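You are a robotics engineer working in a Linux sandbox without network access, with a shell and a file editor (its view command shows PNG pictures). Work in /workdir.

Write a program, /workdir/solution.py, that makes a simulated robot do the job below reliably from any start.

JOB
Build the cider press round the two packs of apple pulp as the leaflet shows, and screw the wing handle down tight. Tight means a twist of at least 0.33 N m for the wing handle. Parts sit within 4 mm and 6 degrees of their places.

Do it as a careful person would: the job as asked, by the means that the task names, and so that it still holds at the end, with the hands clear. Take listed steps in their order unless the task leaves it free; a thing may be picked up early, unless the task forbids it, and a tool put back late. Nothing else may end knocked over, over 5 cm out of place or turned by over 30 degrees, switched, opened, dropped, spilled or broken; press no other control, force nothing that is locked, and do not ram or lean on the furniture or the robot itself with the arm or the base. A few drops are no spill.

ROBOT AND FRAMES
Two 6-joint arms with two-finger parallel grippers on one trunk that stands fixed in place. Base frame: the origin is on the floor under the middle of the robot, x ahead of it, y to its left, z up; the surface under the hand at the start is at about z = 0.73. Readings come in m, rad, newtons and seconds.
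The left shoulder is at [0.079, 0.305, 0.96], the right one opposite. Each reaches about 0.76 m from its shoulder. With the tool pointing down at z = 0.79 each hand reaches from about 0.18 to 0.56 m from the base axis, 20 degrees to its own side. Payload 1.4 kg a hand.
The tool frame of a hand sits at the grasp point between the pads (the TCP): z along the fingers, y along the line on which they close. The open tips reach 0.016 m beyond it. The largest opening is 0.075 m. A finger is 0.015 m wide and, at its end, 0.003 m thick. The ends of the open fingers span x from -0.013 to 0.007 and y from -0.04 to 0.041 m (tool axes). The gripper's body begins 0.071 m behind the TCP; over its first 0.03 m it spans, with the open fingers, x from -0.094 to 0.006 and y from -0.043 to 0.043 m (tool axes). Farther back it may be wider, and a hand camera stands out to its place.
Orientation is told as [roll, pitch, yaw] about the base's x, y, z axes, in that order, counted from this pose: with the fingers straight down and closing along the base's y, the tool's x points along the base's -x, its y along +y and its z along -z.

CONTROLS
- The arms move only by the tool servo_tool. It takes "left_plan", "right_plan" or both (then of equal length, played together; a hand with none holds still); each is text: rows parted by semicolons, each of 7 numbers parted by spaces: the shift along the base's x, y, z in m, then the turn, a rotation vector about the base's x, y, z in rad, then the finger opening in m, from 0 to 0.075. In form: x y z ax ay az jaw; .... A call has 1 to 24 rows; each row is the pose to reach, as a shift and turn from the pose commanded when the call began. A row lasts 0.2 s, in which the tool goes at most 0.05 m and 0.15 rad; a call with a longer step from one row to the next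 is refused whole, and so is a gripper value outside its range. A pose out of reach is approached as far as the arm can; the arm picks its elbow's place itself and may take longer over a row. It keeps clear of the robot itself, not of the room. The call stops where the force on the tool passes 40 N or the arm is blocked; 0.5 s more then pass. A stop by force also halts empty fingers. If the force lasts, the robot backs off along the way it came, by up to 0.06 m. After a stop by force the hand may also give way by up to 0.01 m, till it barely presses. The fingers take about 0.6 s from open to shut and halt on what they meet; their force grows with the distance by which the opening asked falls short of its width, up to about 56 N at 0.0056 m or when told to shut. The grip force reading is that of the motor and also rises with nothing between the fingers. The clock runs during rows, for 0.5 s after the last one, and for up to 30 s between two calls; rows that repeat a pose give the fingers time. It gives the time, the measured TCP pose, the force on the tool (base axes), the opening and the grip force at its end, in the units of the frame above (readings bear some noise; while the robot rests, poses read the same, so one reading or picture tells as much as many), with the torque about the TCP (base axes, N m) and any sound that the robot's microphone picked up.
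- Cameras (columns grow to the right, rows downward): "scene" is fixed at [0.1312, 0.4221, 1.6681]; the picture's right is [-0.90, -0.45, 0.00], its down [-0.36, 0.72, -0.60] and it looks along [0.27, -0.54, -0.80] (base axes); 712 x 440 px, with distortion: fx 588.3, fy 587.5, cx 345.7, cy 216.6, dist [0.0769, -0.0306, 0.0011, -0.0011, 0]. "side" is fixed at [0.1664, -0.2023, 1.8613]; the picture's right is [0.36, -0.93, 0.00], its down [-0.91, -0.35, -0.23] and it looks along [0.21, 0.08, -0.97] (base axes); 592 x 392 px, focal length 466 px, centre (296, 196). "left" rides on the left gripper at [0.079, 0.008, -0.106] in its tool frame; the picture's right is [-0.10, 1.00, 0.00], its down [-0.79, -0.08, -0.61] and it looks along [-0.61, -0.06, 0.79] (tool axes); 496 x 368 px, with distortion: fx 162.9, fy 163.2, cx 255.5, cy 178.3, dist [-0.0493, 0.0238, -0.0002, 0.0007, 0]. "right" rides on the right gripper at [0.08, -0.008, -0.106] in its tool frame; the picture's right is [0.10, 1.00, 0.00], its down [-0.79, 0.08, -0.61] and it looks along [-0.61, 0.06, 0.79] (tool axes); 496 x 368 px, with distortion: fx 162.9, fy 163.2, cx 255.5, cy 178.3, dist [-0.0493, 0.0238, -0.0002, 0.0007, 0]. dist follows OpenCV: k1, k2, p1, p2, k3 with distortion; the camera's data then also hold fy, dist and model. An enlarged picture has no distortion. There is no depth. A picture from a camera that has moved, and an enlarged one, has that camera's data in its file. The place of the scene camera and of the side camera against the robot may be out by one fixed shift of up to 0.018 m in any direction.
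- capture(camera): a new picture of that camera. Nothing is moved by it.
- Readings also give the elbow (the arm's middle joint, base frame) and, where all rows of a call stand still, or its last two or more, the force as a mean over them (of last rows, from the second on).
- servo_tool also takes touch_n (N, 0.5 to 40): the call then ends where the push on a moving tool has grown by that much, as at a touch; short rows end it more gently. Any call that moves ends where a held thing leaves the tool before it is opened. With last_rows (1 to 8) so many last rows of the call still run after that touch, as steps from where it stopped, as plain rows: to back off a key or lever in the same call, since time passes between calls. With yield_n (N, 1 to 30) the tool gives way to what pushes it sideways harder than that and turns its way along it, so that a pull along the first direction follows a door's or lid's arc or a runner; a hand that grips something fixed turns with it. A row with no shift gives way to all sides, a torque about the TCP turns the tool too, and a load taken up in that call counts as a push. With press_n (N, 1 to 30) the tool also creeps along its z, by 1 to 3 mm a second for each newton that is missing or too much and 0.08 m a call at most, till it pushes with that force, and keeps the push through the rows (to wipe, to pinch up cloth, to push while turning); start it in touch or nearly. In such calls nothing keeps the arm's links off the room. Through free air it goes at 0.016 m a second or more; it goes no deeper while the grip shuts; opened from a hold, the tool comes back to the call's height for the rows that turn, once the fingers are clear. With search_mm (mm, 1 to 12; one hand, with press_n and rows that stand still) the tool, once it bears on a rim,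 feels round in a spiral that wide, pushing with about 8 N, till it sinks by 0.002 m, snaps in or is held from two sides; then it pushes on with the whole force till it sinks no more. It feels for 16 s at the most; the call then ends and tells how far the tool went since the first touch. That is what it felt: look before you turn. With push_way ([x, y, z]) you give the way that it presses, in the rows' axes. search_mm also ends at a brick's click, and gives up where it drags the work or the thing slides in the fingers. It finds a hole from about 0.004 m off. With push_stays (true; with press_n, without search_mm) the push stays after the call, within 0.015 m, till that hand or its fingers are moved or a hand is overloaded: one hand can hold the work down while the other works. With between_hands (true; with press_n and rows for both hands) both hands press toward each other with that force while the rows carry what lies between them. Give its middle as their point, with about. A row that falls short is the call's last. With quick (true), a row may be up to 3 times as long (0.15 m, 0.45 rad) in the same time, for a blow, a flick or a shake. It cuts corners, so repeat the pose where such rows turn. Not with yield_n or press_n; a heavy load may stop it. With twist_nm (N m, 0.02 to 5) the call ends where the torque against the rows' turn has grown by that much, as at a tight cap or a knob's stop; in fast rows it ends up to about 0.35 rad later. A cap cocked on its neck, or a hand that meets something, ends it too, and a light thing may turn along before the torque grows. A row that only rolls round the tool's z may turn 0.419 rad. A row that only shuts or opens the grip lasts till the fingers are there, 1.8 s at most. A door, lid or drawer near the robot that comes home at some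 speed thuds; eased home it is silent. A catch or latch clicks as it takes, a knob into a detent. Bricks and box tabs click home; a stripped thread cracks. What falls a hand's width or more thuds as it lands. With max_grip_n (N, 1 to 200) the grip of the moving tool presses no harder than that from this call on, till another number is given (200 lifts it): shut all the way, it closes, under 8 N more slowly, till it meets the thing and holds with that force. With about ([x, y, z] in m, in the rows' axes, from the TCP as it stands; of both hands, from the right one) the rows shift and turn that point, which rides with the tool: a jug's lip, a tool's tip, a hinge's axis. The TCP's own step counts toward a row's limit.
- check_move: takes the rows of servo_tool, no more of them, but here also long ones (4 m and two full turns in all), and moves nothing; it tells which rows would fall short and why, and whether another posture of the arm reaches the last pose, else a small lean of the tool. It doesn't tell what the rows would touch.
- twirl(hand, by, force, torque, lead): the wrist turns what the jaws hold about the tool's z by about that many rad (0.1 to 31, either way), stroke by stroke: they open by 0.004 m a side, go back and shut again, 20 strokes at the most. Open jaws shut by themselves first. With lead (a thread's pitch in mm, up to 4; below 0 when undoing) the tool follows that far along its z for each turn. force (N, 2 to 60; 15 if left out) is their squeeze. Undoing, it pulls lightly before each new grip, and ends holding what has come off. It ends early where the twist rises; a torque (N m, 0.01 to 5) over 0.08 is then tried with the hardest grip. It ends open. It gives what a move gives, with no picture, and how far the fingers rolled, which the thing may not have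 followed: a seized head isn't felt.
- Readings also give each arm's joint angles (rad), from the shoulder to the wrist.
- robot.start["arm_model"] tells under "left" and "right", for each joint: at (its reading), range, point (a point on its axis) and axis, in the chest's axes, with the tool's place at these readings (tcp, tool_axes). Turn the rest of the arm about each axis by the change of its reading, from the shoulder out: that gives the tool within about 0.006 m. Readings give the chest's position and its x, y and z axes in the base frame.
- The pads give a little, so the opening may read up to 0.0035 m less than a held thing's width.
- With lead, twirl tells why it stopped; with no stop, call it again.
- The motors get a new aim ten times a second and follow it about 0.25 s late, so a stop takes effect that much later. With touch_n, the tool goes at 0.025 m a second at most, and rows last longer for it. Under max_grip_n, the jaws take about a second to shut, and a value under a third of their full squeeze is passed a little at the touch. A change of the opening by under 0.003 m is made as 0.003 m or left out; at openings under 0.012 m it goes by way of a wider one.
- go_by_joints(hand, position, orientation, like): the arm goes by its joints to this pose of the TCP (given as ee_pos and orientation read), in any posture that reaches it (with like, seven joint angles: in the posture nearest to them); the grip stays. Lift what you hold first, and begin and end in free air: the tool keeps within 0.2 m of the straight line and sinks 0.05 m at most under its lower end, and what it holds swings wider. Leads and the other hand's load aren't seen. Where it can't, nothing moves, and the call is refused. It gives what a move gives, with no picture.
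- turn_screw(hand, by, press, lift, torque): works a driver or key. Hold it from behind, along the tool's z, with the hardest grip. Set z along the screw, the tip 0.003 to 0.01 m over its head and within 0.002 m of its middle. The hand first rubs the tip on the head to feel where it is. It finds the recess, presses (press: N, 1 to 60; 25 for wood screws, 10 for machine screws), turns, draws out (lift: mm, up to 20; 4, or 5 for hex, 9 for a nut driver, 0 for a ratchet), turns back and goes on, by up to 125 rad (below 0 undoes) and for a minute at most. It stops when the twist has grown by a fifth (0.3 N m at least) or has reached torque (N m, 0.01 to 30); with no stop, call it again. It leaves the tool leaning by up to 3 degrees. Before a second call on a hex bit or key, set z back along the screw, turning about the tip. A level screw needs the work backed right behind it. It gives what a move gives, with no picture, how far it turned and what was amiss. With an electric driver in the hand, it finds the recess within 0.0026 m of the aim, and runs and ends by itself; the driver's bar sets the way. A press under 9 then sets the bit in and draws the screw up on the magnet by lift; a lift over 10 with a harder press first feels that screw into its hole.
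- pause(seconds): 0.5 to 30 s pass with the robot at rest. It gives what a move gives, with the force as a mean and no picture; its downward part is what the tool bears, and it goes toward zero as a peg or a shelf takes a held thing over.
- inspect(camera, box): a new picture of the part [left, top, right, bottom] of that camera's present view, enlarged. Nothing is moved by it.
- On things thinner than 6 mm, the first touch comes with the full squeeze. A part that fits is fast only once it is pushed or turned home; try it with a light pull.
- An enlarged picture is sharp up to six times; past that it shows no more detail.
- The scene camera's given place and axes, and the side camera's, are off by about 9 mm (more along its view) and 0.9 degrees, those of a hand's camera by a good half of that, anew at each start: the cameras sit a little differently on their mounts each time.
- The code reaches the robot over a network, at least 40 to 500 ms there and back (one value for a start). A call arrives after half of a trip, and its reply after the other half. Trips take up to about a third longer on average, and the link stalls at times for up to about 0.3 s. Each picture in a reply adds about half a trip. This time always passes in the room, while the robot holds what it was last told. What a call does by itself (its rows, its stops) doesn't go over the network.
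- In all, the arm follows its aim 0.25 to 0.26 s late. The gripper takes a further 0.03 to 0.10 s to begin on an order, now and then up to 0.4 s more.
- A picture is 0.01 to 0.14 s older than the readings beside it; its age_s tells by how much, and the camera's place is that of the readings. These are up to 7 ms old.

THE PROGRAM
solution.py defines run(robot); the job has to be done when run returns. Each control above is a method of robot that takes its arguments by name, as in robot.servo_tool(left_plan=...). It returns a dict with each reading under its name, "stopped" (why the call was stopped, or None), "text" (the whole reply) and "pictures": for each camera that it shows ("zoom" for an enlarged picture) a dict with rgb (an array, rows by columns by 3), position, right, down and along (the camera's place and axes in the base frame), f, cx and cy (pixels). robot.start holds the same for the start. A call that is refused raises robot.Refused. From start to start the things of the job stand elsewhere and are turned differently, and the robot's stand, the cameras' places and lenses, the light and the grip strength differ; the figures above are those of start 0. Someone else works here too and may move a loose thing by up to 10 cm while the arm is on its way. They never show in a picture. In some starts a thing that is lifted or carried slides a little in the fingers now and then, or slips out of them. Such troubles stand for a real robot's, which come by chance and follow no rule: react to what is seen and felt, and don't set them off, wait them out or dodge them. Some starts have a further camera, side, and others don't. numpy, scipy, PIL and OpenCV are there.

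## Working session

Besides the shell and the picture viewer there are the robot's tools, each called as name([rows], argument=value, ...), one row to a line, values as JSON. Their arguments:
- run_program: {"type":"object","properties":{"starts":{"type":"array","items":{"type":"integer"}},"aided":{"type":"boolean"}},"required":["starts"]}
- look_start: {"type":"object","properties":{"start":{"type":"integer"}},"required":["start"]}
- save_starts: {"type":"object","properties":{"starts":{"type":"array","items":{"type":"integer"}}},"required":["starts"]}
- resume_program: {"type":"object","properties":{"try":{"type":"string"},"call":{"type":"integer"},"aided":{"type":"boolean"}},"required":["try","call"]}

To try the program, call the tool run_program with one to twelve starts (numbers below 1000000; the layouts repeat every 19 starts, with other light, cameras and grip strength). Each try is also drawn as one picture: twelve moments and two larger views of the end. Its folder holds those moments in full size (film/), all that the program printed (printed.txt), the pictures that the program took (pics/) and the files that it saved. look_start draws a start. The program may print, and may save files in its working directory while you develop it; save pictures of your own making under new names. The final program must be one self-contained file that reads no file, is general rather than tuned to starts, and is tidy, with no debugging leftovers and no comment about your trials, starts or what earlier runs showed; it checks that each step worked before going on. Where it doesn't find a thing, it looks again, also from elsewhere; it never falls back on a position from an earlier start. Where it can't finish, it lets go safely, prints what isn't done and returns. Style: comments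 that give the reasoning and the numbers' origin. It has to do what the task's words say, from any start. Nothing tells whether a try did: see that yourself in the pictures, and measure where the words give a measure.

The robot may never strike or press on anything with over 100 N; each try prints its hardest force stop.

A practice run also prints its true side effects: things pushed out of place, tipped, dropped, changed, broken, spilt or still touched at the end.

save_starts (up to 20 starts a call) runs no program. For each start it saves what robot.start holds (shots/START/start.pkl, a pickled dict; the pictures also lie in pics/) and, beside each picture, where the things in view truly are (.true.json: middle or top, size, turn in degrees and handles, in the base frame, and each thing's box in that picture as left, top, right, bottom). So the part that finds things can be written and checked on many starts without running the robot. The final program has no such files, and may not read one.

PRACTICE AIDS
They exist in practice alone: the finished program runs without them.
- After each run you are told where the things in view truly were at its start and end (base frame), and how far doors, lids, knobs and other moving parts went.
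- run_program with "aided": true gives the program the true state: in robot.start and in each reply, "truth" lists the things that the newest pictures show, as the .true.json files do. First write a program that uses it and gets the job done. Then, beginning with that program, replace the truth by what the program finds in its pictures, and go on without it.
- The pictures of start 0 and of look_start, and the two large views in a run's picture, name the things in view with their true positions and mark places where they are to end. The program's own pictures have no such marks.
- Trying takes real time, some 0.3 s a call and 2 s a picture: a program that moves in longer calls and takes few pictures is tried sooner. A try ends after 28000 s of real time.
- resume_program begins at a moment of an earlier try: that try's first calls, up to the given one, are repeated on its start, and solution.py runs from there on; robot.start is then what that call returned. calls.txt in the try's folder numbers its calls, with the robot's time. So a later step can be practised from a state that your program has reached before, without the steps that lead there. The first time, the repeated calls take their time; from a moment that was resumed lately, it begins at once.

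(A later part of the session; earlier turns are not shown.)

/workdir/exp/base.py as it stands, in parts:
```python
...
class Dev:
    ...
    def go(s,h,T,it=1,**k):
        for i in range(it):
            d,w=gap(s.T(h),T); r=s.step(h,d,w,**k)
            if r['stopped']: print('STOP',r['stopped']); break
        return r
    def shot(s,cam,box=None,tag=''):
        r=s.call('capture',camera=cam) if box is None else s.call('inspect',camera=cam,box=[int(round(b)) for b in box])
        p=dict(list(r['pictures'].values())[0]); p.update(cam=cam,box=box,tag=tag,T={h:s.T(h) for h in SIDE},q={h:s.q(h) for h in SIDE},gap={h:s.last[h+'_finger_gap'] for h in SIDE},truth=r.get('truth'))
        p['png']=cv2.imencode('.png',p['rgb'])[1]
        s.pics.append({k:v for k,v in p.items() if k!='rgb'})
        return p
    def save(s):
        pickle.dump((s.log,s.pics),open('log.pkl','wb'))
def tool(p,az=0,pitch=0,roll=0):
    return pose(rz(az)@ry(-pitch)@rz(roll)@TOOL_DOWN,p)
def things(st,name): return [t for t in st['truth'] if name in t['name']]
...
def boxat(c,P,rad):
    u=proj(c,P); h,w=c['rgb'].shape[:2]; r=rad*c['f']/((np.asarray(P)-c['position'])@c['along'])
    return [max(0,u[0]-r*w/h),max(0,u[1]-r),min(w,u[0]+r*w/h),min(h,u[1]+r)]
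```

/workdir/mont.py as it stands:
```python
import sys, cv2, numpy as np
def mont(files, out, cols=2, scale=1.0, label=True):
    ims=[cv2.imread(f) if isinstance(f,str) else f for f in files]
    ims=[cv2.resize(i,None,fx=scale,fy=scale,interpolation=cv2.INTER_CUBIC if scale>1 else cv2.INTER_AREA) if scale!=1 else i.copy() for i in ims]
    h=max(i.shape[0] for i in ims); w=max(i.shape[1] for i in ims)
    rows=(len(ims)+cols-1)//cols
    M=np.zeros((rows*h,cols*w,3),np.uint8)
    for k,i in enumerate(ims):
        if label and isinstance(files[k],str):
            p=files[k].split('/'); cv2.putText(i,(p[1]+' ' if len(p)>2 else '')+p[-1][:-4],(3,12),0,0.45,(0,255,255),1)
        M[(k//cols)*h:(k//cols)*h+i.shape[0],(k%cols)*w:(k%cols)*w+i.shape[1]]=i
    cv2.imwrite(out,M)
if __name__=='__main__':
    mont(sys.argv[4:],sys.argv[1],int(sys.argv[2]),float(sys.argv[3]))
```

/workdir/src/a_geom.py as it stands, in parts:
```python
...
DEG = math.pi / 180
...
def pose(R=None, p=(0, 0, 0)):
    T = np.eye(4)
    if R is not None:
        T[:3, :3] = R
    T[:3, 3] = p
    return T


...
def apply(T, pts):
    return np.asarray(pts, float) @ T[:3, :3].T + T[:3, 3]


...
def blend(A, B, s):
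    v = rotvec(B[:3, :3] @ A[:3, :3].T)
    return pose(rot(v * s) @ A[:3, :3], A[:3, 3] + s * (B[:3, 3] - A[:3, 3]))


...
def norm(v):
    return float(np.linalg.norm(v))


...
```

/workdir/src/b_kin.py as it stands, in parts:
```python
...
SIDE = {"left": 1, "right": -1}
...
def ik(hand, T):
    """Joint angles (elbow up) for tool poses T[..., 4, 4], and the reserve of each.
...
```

run_program(starts=[2], aided=true)

```text
start 2: the program ran to its end; ended at 84 s after 109 calls; force stops 0; side effects: none; picture: runs/004_start2/film.png
truly, at the start (base frame, m): press pan middle [0.496, -0.132, 0.838], turned -95.0 degrees; oak stave middle [0.617, 0.254, 0.796], turned -86.0 degrees; oak stave middle [0.624, 0.164, 0.796], turned -86.0 degrees; oak stave middle [0.562, 0.25, 0.796], turned -86.0 degrees; oak stave middle [0.569, 0.16, 0.796], turned -86.0 degrees; oak stave middle [0.507, 0.245, 0.796], turned -86.0 degrees; oak stave middle [0.514, 0.156, 0.796], turned -86.0 degrees; oak stave middle [0.453, 0.241, 0.796], turned -86.0 degrees; oak stave middle [0.459, 0.152, 0.796], turned -86.0 degrees; pack of apple pulp middle [0.403, 0.276, 0.786], turned 105.0 degrees; half round plate middle [0.456, -0.339, 0.757], turned -93.0 degrees; pack of apple pulp middle [0.406, 0.107, 0.786], turned -60.0 degrees; half round plate middle [0.45, -0.451, 0.757], turned -93.0 degrees; basket hoop middle [0.568, -0.372, 0.759], turned -93.0 degrees; bridge block middle [0.579, -0.486, 0.751], turned -93.0 degrees; thrust collar middle [0.377, -0.466, 0.746], turned -93.0 degrees
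truly, at the end (base frame, m): press pan middle [0.496, -0.132, 0.838], turned -95.0 degrees; oak stave middle [0.617, 0.254, 0.796], turned -86.0 degrees; oak stave middle [0.624, 0.164, 0.796], turned -86.0 degrees; oak stave middle [0.562, 0.25, 0.796], turned -86.0 degrees; oak stave middle [0.569, 0.16, 0.796], turned -86.0 degrees; oak stave middle [0.507, 0.245, 0.796], turned -86.0 degrees; oak stave middle [0.514, 0.156, 0.796], turned -86.0 degrees; oak stave middle [0.453, 0.241, 0.796], turned -86.0 degrees; oak stave middle [0.459, 0.152, 0.796], turned -86.0 degrees; pack of apple pulp middle [0.403, 0.276, 0.786], turned 105.0 degrees; half round plate middle [0.456, -0.339, 0.757], turned -93.0 degrees; pack of apple pulp middle [0.406, 0.107, 0.786], turned -60.0 degrees; half round plate middle [0.45, -0.451, 0.757], turned -93.0 degrees; basket hoop middle [0.568, -0.372, 0.759], turned -93.0 degrees; bridge block middle [0.579, -0.486, 0.751], turned -93.0 degrees; thrust collar middle [0.377, -0.466, 0.746], turned -93.0 degrees
, -0.01]
ax 2 -4 [-0.6  0.9 -6.7] [-0.    0.17 -0.06] [-0.6, 0.6, -0.4] [0.01, 0.0, -0.01]
ax 2 -2 [ 0.   0.9 -3.3] [0. 0. 0.] [-2.4, -1.0, -1.1] [-0.02, -0.01, 0.01]
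ax 2 0 [ 0.2  1.  -1.1] [0. 0. 0.] [-1.3, 0.3, -1.2] [0.01, -0.01, -0.01]
rot 0 1 [-0.2  0.   0.9] [0.59 0.   0.06]
rot 0 2 [ 0.3 -0.1  0.8] [ 1.53 -0.24 -0.31]
rot 0 3 [0.  0.  0.5] [ 2.33 -0.02 -0.14]
rot 0 2 [-0.8 -0.2  0.5] [ 1.99  0.22 -0.12]
rot 0 1 [-0.6 -0.7  0.7] [ 0.79 -0.   -0.23]
rot 0 0 [-0.6 -0.1  0.4] [-0.1   0.06 -0.23]
rot 0 -1 [-0.5  0.2  0.7] [-1.19 -0.01 -0.29]
rot 0 -2 [-0.5  0.2  0.4] [-2.08  0.03 -0.46]
rot 0 -3 [-0.3 -1.1  1.3] [-3.02 -0.17 -0.21]
rot 0 -2 [-0.1 -0.1  0.5] [-2.43 -0.04 -0.09]
rot 0 -1 [0.  0.  0.9] [-1.49 -0.08  0.05]
rot 0 0 [0.1 0.1 0.3] [-0.59 -0.12  0.17]
rot 1 1 [-0.6  0.2  2.1] [ 0.49  0.81 -0.  ]
rot 1 2 [-0.5 -0.7  1.7] [ 0.33  1.89 -0.43]
rot 1 3 [-0.4 -0.3  1.5] [ 0.37  2.81 -0.24]
rot 1 2 [-0.1 -0.5 -0.9] [ 0.38  2.41 -0.29]
rot 1 1 [-0.8 -0.7 -1.5] [ 0.39  1.38 -0.29]
rot 1 0 [-0.4 -0.8 -0.6] [ 0.34  0.29 -0.31]
rot 1 -1 [-0.9  0.2 -2. ] [ 0.35 -0.63 -0.31]
rot 1 -2 [-0.1 -0.8 -0.5] [ 0.26 -1.72 -0.37]
rot 1 -3 [-0.5 -0.5 -1. ] [ 0.32 -2.58 -0.28]
rot 1 -2 [0.  0.4 0.9] [ 0.27 -2.12 -0.25]
rot 1 -1 [0.1 0.4 0.8] [ 0.41 -1.2  -0.17]
rot 1 0 [-0.6  0.7  1.3] [ 0.45  0.   -0.14]
rot 2 1 [ 0.4 -0.4  0.4] [-0.05 -0.23  0.89]
rot 2 2 [ 0.4 -0.1  0.2] [-0.09 -0.23  1.83]
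rot 2 3 [ 0.5 -0.3  0.1] [-0.19 -0.24  2.81]
rot 2 2 [0.  0.5 0.1] [0.05 0.06 2.03]
rot 2 1 [ 0.3 -0.2 -0.6] [0.15 0.06 1.06]
rot 2 0 [-0.1 -0.7 -1.3] [0.25 0.17 0.32]
rot 2 -1 [ 0.1 -1.  -2.2] [ 0.25  0.11 -0.89]
rot 2 -2 [-0.3 -0.7 -1.6] [ 0.05  0.23 -1.86]
rot 2 -3 [-0.2 -1.5 -1. ] [ 0.05  0.17 -2.89]
rot 2 -2 [-0.3 -1.7 -1. ] [ 0.1   0.17 -2.46]
rot 2 -1 [-0.5 -2.1 -0.6] [-0.1   0.17 -1.55]
rot 2 0 [-0.2 -1.2 -0.9] [-0.3   0.17 -0.57]
[('servo_tool', 1.1, []), ('servo_tool', 1.9, []), ('servo_tool', 0.79, []), ('servo_tool', 0.79, []), ('servo_tool', 0.78, []), ('servo_tool', 1.31, []), ('servo_tool', 0.77, []), ('pause', 2.17, []), ('servo_tool', 0.76, []), ('servo_tool', 1.12, []), ('servo_tool', 0.7, []), ('servo_tool', 0.71, [])]
[('inspect', 0.76, ['zoom']), ('inspect', 0.73, ['zoom']), ('inspect', 0.78, ['zoom']), ('inspect', 0.72, ['zoom']), ('inspect', 0.92, ['zoom']), ('inspect', 0.54, ['zoom']), ('inspect', 0.52, ['zoom']), ('inspect', 0.51, ['zoom']), ('inspect', 0.55, ['zoom']), ('inspect', 0.55, ['zoom']), ('inspect', 0.58, ['zoom']), ('inspect', 0.57, ['zoom'])]
```

```bash
cd /workdir; ls runs/*2; cat runs/*start2/printed.txt
```

```text
calls.txt
film
film.png
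log.pkl
pics
printed.txt
solution.py
/workdir/runs/004_start2 ['.link', 'solution.py', 'printed.txt', 'pics'] 2 True
time_s: 1.0
left_ee_pos: [0.2827, 0.4305, 0.971]
left_orientation: [0.012, 0.002, -0.002]
left_wrist_force: [0.8, -1.3, -0.2]
left_wrist_torque: [-0.02, -0.02, -0.05]
left_finger_gap: 0.0749
left_grasp_force: 0.1
left_joint angles: [-0.449, 0.091, 0.0, 1.766, 1.279, 1.583, -0.45]
left_elbow: [0.1001, 0.3189, 1.223]
right_ee_pos: [0.3208, -0.2287, 1.0133]
right_orientation: [0.005, -0.002, -0.002]
right_wrist_force: [-5.4, -1.8, -4.0]
right_wrist_torque: [0.01, -0.06, 0.05]
right_finger_gap: 0.0749
right_grasp_force: 0.0
right_joint angles: [0.227, 0.161, 0.0, 1.518, 1.461, 1.566, 0.229]
right_elbow: [0.121, -0.2862, 1.2209]
right joints allow a turn about the tool's z of: [1.92, -2.443]
chest position: [-0.0001, -0.0001, 0.9599]
chest axes: [[1.0, 0.0, 0.0], [0.0, 1.0, 0.0], [0.0, 0.0, 1.0]] [] (array([-0.0008,  0.0001,  0.0405]), array([-0.   , -0.002, -0.   ]))
go [-0.9  0.3  0.3] [-0.2481  0.0919 -0.2576] [-5.9, 1.0, -2.5] 3.0
go [-0.1  1.2 -0.8] [0.3477 0.2062 0.1999] [-5.1, 0.1, -2.8] 3.8
go [ 0.8  0.1 -0.5] [0.0993 0.0343 0.0573] [-0.5, 0.2, 0.6] 4.6
go [ 0.7 -0.3 -0.4] [0.0992 0.0344 0.1719] [0.3, 0.6, 0.1] 5.4
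go [ 0.  -0.5 -1.2] [-0.0994 -0.0801 -0.2865] [3.2, 0.4, 1.7] 6.2
go [-0.4 -0.2  0.9] [-0.0992  0.0917 -0.1145] [-0.8, -0.7, -1.5] 7.0
pause (array([0., 0., 0.]), array([0., 0., 0.]))
ax 0 2 [ 2.  -0.5  2.1] [ 0.   -0.4   0.17] [4.8, -0.5, 1.7] [-0.04, 0.07, -0.04]
ax 0 4 [ 4.1 -0.1  2.8] [ 0.   -0.4   0.23] [-2.5, -1.5, -0.3] [0.0, -0.01, 0.01]
ax 0 6 [5.8 0.5 2.4] [ 0.   -0.4   0.34] [1.3, -0.3, 1.6] [0.01, 0.04, 0.03]
ax 0 8 [ 7.6 -0.4  2. ] [ 0.   -0.4   0.23] [-1.8, -0.6, -0.8] [0.0, -0.02, -0.04]
ax 0 6 [ 7.  -0.5  1. ] [ 0.   -0.17  0.29] [1.8, 1.1, 1.4] [-0.01, -0.01, -0.02]
ax 0 4 [ 4.9 -0.3 -1.5] [-0.1   0.23  0.17] [2.9, 0.2, -0.1] [-0.01, 0.03, -0.01]
ax 0 2 [ 3.7 -0.3 -0.3] [-0.05  0.11  0.2 ] [2.1, -0.2, 1.2] [0.01, 0.03, 0.0]
ax 0 0 [ 0.7 -0.7 -0.8] [-0.    0.17  0.23] [4.7, -0.6, 2.1] [0.0, 0.05, -0.03]
ax 0 -2 [-1.2 -0.3  0.2] [-0.1   0.11  0.34] [2.3, 0.6, -0.1] [0.03, 0.03, -0.05]
ax 0 -4 [-4.1 -0.5 -0.9] [-0.1   0.23  0.17] [1.9, 0.9, 0.7] [-0.04, 0.0, -0.03]
ax 0 -6 [-5.2 -0.5 -0.6] [-0.1   0.23  0.17] [1.9, 0.3, 0.5] [0.05, 0.04, -0.02]
ax 0 -8 [-7.6 -0.5 -0.4] [-0.1   0.23  0.17] [2.9, -0.5, 1.2] [-0.05, 0.02, 0.03]
ax 0 -6 [-6.9 -0.5  0.7] [-0.1  -0.    0.17] [-1.8, -0.1, -0.8] [-0.06, 0.02, 0.05]
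ax 0 -4 [-4.4 -0.7  2.2] [-0.05 -0.29  0.26] [-3.4, 0.0, -1.4] [0.01, 0.04, -0.04]
ax 0 -2 [-1.2 -0.9  2.6] [-0.1  -0.4   0.23] [-3.8, 0.9, -1.8] [-0.02, -0.03, -0.03]
ax 0 0 [ 0.3 -1.4  2. ] [-0.1  -0.4   0.23] [-6.8, 0.9, -3.3] [-0.02, 0.03, -0.05]
ax 1 2 [0.4 2.1 0.2] [0.   0.   0.06] [-0.6, -0.3, -0.4] [-0.01, -0.04, 0.01]
ax 1 4 [0.4 3.8 0.1] [0.1  0.   0.12] [-1.1, -0.6, -0.7] [0.03, 0.0, 0.02]
ax 1 6 [0.4 6.3 0.5] [0.2  0.   0.17] [2.9, -0.4, 1.6] [0.0, -0.01, -0.03]
ax 1 8 [0.3 8.2 0.1] [0.2  0.   0.17] [0.0, -0.3, 0.4] [-0.01, 0.0, 0.05]
ax 1 6 [ 0.4  7.4 -0.1] [0.2  0.   0.12] [-0.2, 0.5, 1.0] [0.02, -0.04, 0.01]
ax 1 4 [ 0.3  5.4 -0.2] [0.2  0.   0.12] [0.0, 0.0, -0.2] [0.01, 0.05, -0.03]
ax 1 2 [0.  2.6 0.1] [0.1  0.12 0.12] [4.9, 1.1, 0.9] [-0.03, 0.09, -0.09]
ax 1 0 [ 0.4  1.3 -0.2] [-0.    0.11 -0.06] [-0.2, 0.2, 0.8] [0.0, 0.02, -0.04]
ax 1 -2 [ 0.3 -0.4 -0.2] [-0.    0.11 -0.06] [-0.1, 1.1, -0.2] [0.0, 0.01, -0.04]
ax 1 -4 [ 0.2 -2.2 -0.2] [-0.    0.11 -0.06] [0.9, -0.3, -0.1] [-0.01, -0.02, -0.05]
ax 1 -6 [ 0.  -4.  -0.6] [-0.    0.23 -0.06] [1.5, 0.5, 0.3] [-0.02, 0.01, 0.0]
ax 1 -8 [ 0.1 -6.  -0.6] [-0.    0.23 -0.06] [0.1, -0.3, 1.1] [-0.01, 0.04, -0.04]
ax 1 -6 [ 0.1 -5.4 -0.8] [-0.    0.23 -0.06] [-1.6, 0.3, -0.4] [0.0, -0.01, 0.01]
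ax 1 -4 [ 0.3 -4.1 -0.6] [0.1  0.23 0.  ] [-0.5, 0.2, -0.4] [0.0, -0.02, -0.02]
ax 1 -2 [ 0.1 -1.6 -0.5] [0.2  0.23 0.17] [-0.3, -1.3, -0.4] [0.01, 0.0, 0.08]
ax 1 0 [ 0.4  0.  -0.4] [0.2  0.23 0.17] [-1.3, -0.5, 0.4] [0.01, 0.03, 0.01]
ax 2 2 [0.  0.3 1.8] [ 0.   -0.11 -0.  ] [-1.5, -1.0, -0.6] [0.02, -0.04, 0.03]
ax 2 4 [0.4 0.4 4.2] [ 0.   -0.23 -0.  ] [-3.1, -1.3, -1.9] [0.0, -0.04, 0.02]
ax 2 6 [-0.3  0.1  4.4] [ 0.   -0.11 -0.  ] [-1.3, 0.1, -1.4] [-0.01, -0.04, 0.0]
ax 2 8 [-0.7  0.6  6.8] [ 0.   -0.11 -0.  ] [-4.2, -0.1, -3.6] [0.05, -0.08, 0.07]
ax 2 6 [-0.5  0.9  7. ] [ 0.   -0.11 -0.  ] [2.1, 0.4, 1.5] [0.03, 0.06, 0.02]
ax 2 4 [-0.4  0.3  4.3] [ 0.   -0.11 -0.06] [2.9, 0.2, 3.9] [0.0, 0.1, 0.03]
ax 2 2 [-0.5  0.8  2.5] [0. 0. 0.] [1.9, 0.4, 0.8] [0.0, 0.02, 0.02]
ax 2 0 [-0.7  0.9 -0.3] [-0.    0.17  0.  ] [1.9, -0.8, 0.7] [0.01, 0.04, 0.02]
ax 2 -2 [-0.6  1.3 -2.5] [-0.    0.17  0.  ] [0.9, -0.9, 0.8] [0.02, 0.05, 0.01]
ax 2 -4 [ 0.1  0.8 -3.3] [ 0.   -0.06 -0.06] [2.5, -0.1, 1.9] [0.0, 0.09, 0.01]
ax 2 -6 [-0.1  0.9 -5.8] [-0.    0.06  0.06] [1.8, -0.6, 1.2] [0.02, 0.04, -0.03]
ax 2 -8 [-0.6  1.1 -9.4] [-0.    0.17  0.  ] [2.1, 0.2, 1.7] [-0.01, 0.06, 0.01]
ax 2 -6 [-1.3  1.2 -9.6] [-0.   0.4  0. ] [-0.5, -0.6, -1.2] [-0.01, 0.01, -0.01]
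ax 2 -4 [-0.6  0.9 -6.7] [-0.    0.17 -0.06] [-0.6, 0.6, -0.4] [0.01, 0.0, -0.01]
ax 2 -2 [ 0.   0.9 -3.3] [0. 0. 0.] [-2.4, -1.0, -1.1] [-0.02, -0.01, 0.01]
ax 2 0 [ 0.2  1.  -1.1] [0. 0. 0.] [-1.3, 0.3, -1.2] [0.01, -0.01, -0.01]
rot 0 1 [-0.2  0.   0.9] [0.59 0.   0.06]
rot 0 2 [ 0.3 -0.1  0.8] [ 1.53 -0.24 -0.31]
rot 0 3 [0.  0.  0.5] [ 2.33 -0.02 -0.14]
rot 0 2 [-0.8 -0.2  0.5] [ 1.99  0.22 -0.12]
rot 0 1 [-0.6 -0.7  0.7] [ 0.79 -0.   -0.23]
rot 0 0 [-0.6 -0.1  0.4] [-0.1   0.06 -0.23]
rot 0 -1 [-0.5  0.2  0.7] [-1.19 -0.01 -0.29]
rot 0 -2 [-0.5  0.2  0.4] [-2.08  0.03 -0.46]
rot 0 -3 [-0.3 -1.1  1.3] [-3.02 -0.17 -0.21]
rot 0 -2 [-0.1 -0.1  0.5] [-2.43 -0.04 -0.09]
rot 0 -1 [0.  0.  0.9] [-1.49 -0.08  0.05]
rot 0 0 [0.1 0.1 0.3] [-0.59 -0.12  0.17]
rot 1 1 [-0.6  0.2  2.1] [ 0.49  0.81 -0.  ]
rot 1 2 [-0.5 -0.7  1.7] [ 0.33  1.89 -0.43]
rot 1 3 [-0.4 -0.3  1.5] [ 0.37  2.81 -0.24]
rot 1 2 [-0.1 -0.5 -0.9] [ 0.38  2.41 -0.29]
rot 1 1 [-0.8 -0.7 -1.5] [ 0.39  1.38 -0.29]
rot 1 0 [-0.4 -0.8 -0.6] [ 0.34  0.29 -0.31]
rot 1 -1 [-0.9  0.2 -2. ] [ 0.35 -0.63 -0.31]
rot 1 -2 [-0.1 -0.8 -0.5] [ 0.26 -1.72 -0.37]
rot 1 -3 [-0.5 -0.5 -1. ] [ 0.32 -2.58 -0.28]
rot 1 -2 [0.  0.4 0.9] [ 0.27 -2.12 -0.25]
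rot 1 -1 [0.1 0.4 0.8] [ 0.41 -1.2  -0.17]
rot 1 0 [-0.6  0.7  1.3] [ 0.45  0.   -0.14]
rot 2 1 [ 0.4 -0.4  0.4] [-0.05 -0.23  0.89]
rot 2 2 [ 0.4 -0.1  0.2] [-0.09 -0.23  1.83]
rot 2 3 [ 0.5 -0.3  0.1] [-0.19 -0.24  2.81]
rot 2 2 [0.  0.5 0.1] [0.05 0.06 2.03]
rot 2 1 [ 0.3 -0.2 -0.6] [0.15 0.06 1.06]
rot 2 0 [-0.1 -0.7 -1.3] [0.25 0.17 0.32]
rot 2 -1 [ 0.1 -1.  -2.2] [ 0.25  0.11 -0.89]
rot 2 -2 [-0.3 -0.7 -1.6] [ 0.05  0.23 -1.86]
rot 2 -3 [-0.2 -1.5 -1. ] [ 0.05  0.17 -2.89]
rot 2 -2 [-0.3 -1.7 -1. ] [ 0.1   0.17 -2.46]
rot 2 -1 [-0.5 -2.1 -0.6] [-0.1   0.17 -1.55]
rot 2 0 [-0.2 -1.2 -0.9] [-0.3   0.17 -0.57]
[('servo_tool', 1.1, []), ('servo_tool', 1.9, []), ('servo_tool', 0.79, []), ('servo_tool', 0.79, []), ('servo_tool', 0.78, []), ('servo_tool', 1.31, []), ('servo_tool', 0.77, []), ('pause', 2.17, []), ('servo_tool', 0.76, []), ('servo_tool', 1.12, []), ('servo_tool', 0.7, []), ('servo_tool', 0.71, [])]
[('inspect', 0.76, ['zoom']), ('inspect', 0.73, ['zoom']), ('inspect', 0.78, ['zoom']), ('inspect', 0.72, ['zoom']), ('inspect', 0.92, ['zoom']), ('inspect', 0.54, ['zoom']), ('inspect', 0.52, ['zoom']), ('inspect', 0.51, ['zoom']), ('inspect', 0.55, ['zoom']), ('inspect', 0.55, ['zoom']), ('inspect', 0.58, ['zoom']), ('inspect', 0.57, ['zoom'])]
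```

```bash
cd /workdir
cat > exp/e2.py <<'EOF'
def lookpose(h,tg,dist,az,pitch,roll,off=15*DEG):
    R=tool([0,0,0],az,pitch,roll)[:3,:3]
    cam=np.array([0.079,0.008*SIDE[h],-0.106]); d=np.array([-math.sin(off),0,math.cos(off)])
    return pose(R,np.array(tg)-R@(cam+dist*d))
def run(robot):
    D=Dev(robot); rng=np.random.default_rng(1); st=robot.start
    pan=np.array(things(st,'pan')[0]['centre'])+[0.0125,0,0]; pan[2]=0.77
    def clear(T):
        pts=apply(T,[[0,y,z] for y in(-.04,0,.04) for z in(0.016,-0.03,-0.07)]+[[0.09,0,-0.1],[-0.09,0.04,-0.07],[-0.09,-0.04,-0.07],[-.05,0,-.03]])
        for p in pts:
            lim=0.88 if p[1]>pan[1]+0.15 else 0.82
            if norm(p[:2]-pan[:2])<0.06: lim=0.965
            if p[2]<lim or p[0]>0.62: return False
        return True
    def path(h,T):
        A=D.T(h)
        for lift in(0,0.03,0.06,0.1,0.14,0.18):
            z=max(A[2,3],T[2,3])+lift
            ws=[A,pose(A[:3,:3],[A[0,3],A[1,3],z]),pose(T[:3,:3],[T[0,3],T[1,3],z]),T] if lift else [A,T]
            S=[blend(a,b,s) for a,b in zip(ws,ws[1:]) for s in np.linspace(0.05,1,20)]
            if all(clear(x) for x in S) and ik(h,np.array(S))[1].min()>0.02: return ws[1:]
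    def visit(h,tg,rad,n,tag,dr=(0.19,0.3)):
        k=0
        for i in range(3000):
            az0=math.atan2(tg[1]-0.3*SIDE[h],tg[0]-0.06)
            T=lookpose(h,tg,rng.uniform(*dr),az0+rng.uniform(-1,1),rng.uniform(-10,50)*DEG,rng.uniform(-1.6,1.6))
            if not clear(T) or ik(h,T)[1]<0.1: continue
            ws=path(h,T)
            if ws is None: continue
            for w in ws: D.go(h,w,v=0.045)
            c=D.shot(h,None,tag)
            D.shot(h,boxat(c,tg,rad),tag)
            k+=1
            if k==n: break
    try:
        D.go('right',tool([0.33,-0.25,1.0],0,25*DEG)); D.go('left',tool([0.3,0.43,1.0],0.4,25*DEG))
        visit('right',pan,0.12,14,'pan')
        for t in st['truth']:
            if t['name'][:4] in('half','bask','brid','thru'): visit('right',np.array(t['centre']),0.09 if 'hoop' in t['name'] else 0.06,3,t['name'],(0.17,0.24))
        visit('right',np.array([0.385,-0.355,0.75]),0.07,4,'wing',(0.17,0.22))
        D.go('right',tool([0.25,-0.55,1.0],-50*DEG,20*DEG))
        for t in things(st,'pack'): visit('left',np.array(t['centre']),0.075,3,'pack')
        visit('left',np.array([0.5,0.2,0.8]),0.11,5,'rack')
        visit('left',pan,0.12,8,'pan',(0.25,0.35))
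    finally:
        D.save()
EOF
cat src/a_geom.py src/b_kin.py exp/base.py exp/e2.py > solution.py
```

```text
(no output)
```

run_program(starts=[2], aided=true)

```text
start 2: the program ran to its end; ended at 184 s after 176 calls; force stops 0; side effects: none; picture: runs/005_start2/film.png
truly, at the start (base frame, m): press pan middle [0.496, -0.132, 0.838], turned -95.0 degrees; oak stave middle [0.617, 0.254, 0.796], turned -86.0 degrees; oak stave middle [0.624, 0.164, 0.796], turned -86.0 degrees; oak stave middle [0.562, 0.25, 0.796], turned -86.0 degrees; oak stave middle [0.569, 0.16, 0.796], turned -86.0 degrees; oak stave middle [0.507, 0.245, 0.796], turned -86.0 degrees; oak stave middle [0.514, 0.156, 0.796], turned -86.0 degrees; oak stave middle [0.453, 0.241, 0.796], turned -86.0 degrees; oak stave middle [0.459, 0.152, 0.796], turned -86.0 degrees; pack of apple pulp middle [0.403, 0.276, 0.786], turned 105.0 degrees; half round plate middle [0.456, -0.339, 0.757], turned -93.0 degrees; pack of apple pulp middle [0.406, 0.107, 0.786], turned -60.0 degrees; half round plate middle [0.45, -0.451, 0.757], turned -93.0 degrees; basket hoop middle [0.568, -0.372, 0.759], turned -93.0 degrees; bridge block middle [0.579, -0.486, 0.751], turned -93.0 degrees; thrust collar middle [0.377, -0.466, 0.746], turned -93.0 degrees
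truly, at the end (base frame, m): press pan middle [0.496, -0.132, 0.838], turned -95.0 degrees; oak stave middle [0.617, 0.254, 0.796], turned -86.0 degrees; oak stave middle [0.624, 0.164, 0.796], turned -86.0 degrees; oak stave middle [0.562, 0.25, 0.796], turned -86.0 degrees; oak stave middle [0.569, 0.16, 0.796], turned -86.0 degrees; oak stave middle [0.507, 0.245, 0.796], turned -86.0 degrees; oak stave middle [0.514, 0.156, 0.796], turned -86.0 degrees; oak stave middle [0.453, 0.241, 0.796], turned -86.0 degrees; oak stave middle [0.459, 0.152, 0.796], turned -86.0 degrees; pack of apple pulp middle [0.403, 0.276, 0.786], turned 105.0 degrees; half round plate middle [0.456, -0.339, 0.757], turned -93.0 degrees; pack of apple pulp middle [0.406, 0.107, 0.786], turned -60.0 degrees; half round plate middle [0.45, -0.451, 0.757], turned -93.0 degrees; basket hoop middle [0.568, -0.372, 0.759], turned -93.0 degrees; bridge block middle [0.579, -0.486, 0.751], turned -93.0 degrees; thrust collar middle [0.377, -0.466, 0.746], turned -93.0 degrees
```

```bash
cd /workdir; ls runs; ls runs/*/pics | wc -l
```

```text
002_start0
004_start2
005_start2
295
```

```bash
cd /workdir; cat > /tmp/m.py <<'EOF'
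import pickle,cv2,numpy as np,sys
sys.path.insert(0,'.')
from mont import mont
log,pics=pickle.load(open('runs/005_start2/log.pkl','rb'))
def im(i):
    a=cv2.imdecode(pics[i]['png'],1)[:,:,::-1].copy(); cv2.putText(a,str(i),(3,15),0,0.6,(0,255,255),2); return a
print([(i,p['tag'][:4],round(p['f'])) for i,p in enumerate(pics) if p['box']])
mont([im(i) for i in (0,1,3,5,7,9,11,13,15,17,19,21)],'/tmp/a.png',4,1)
mont([im(i) for i in range(29,67,2)][:20],'/tmp/b.png',4,1)
EOF
python3 /tmp/m.py
```

```text
[(1, 'pan', 392), (3, 'pan', 362), (5, 'pan', 410), (7, 'pan', 340), (9, 'pan', 390), (11, 'pan', 348), (13, 'pan', 362), (15, 'pan', 326), (17, 'pan', 376), (19, 'pan', 388), (21, 'pan', 412), (23, 'pan', 370), (25, 'pan', 394), (27, 'pan', 406), (29, 'half', 603), (31, 'half', 537), (33, 'half', 564), (35, 'half', 568), (37, 'half', 608), (39, 'half', 642), (41, 'bask', 376), (43, 'bask', 392), (45, 'bask', 428), (47, 'brid', 585), (49, 'brid', 630), (51, 'brid', 622), (53, 'thru', 616), (55, 'thru', 637), (57, 'thru', 629), (59, 'wing', 522), (61, 'wing', 508), (63, 'wing', 492), (65, 'wing', 505), (67, 'pack', 512), (69, 'pack', 666), (71, 'pack', 532), (73, 'pack', 622), (75, 'pack', 547), (77, 'pack', 648), (79, 'rack', 377), (81, 'rack', 321), (83, 'rack', 339), (85, 'rack', 416), (87, 'rack', 441), (89, 'pan', 410), (91, 'pan', 430), (93, 'pan', 392), (95, 'pan', 426), (97, 'pan', 466), (99, 'pan', 404), (101, 'pan', 458), (103, 'pan', 374)]
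```

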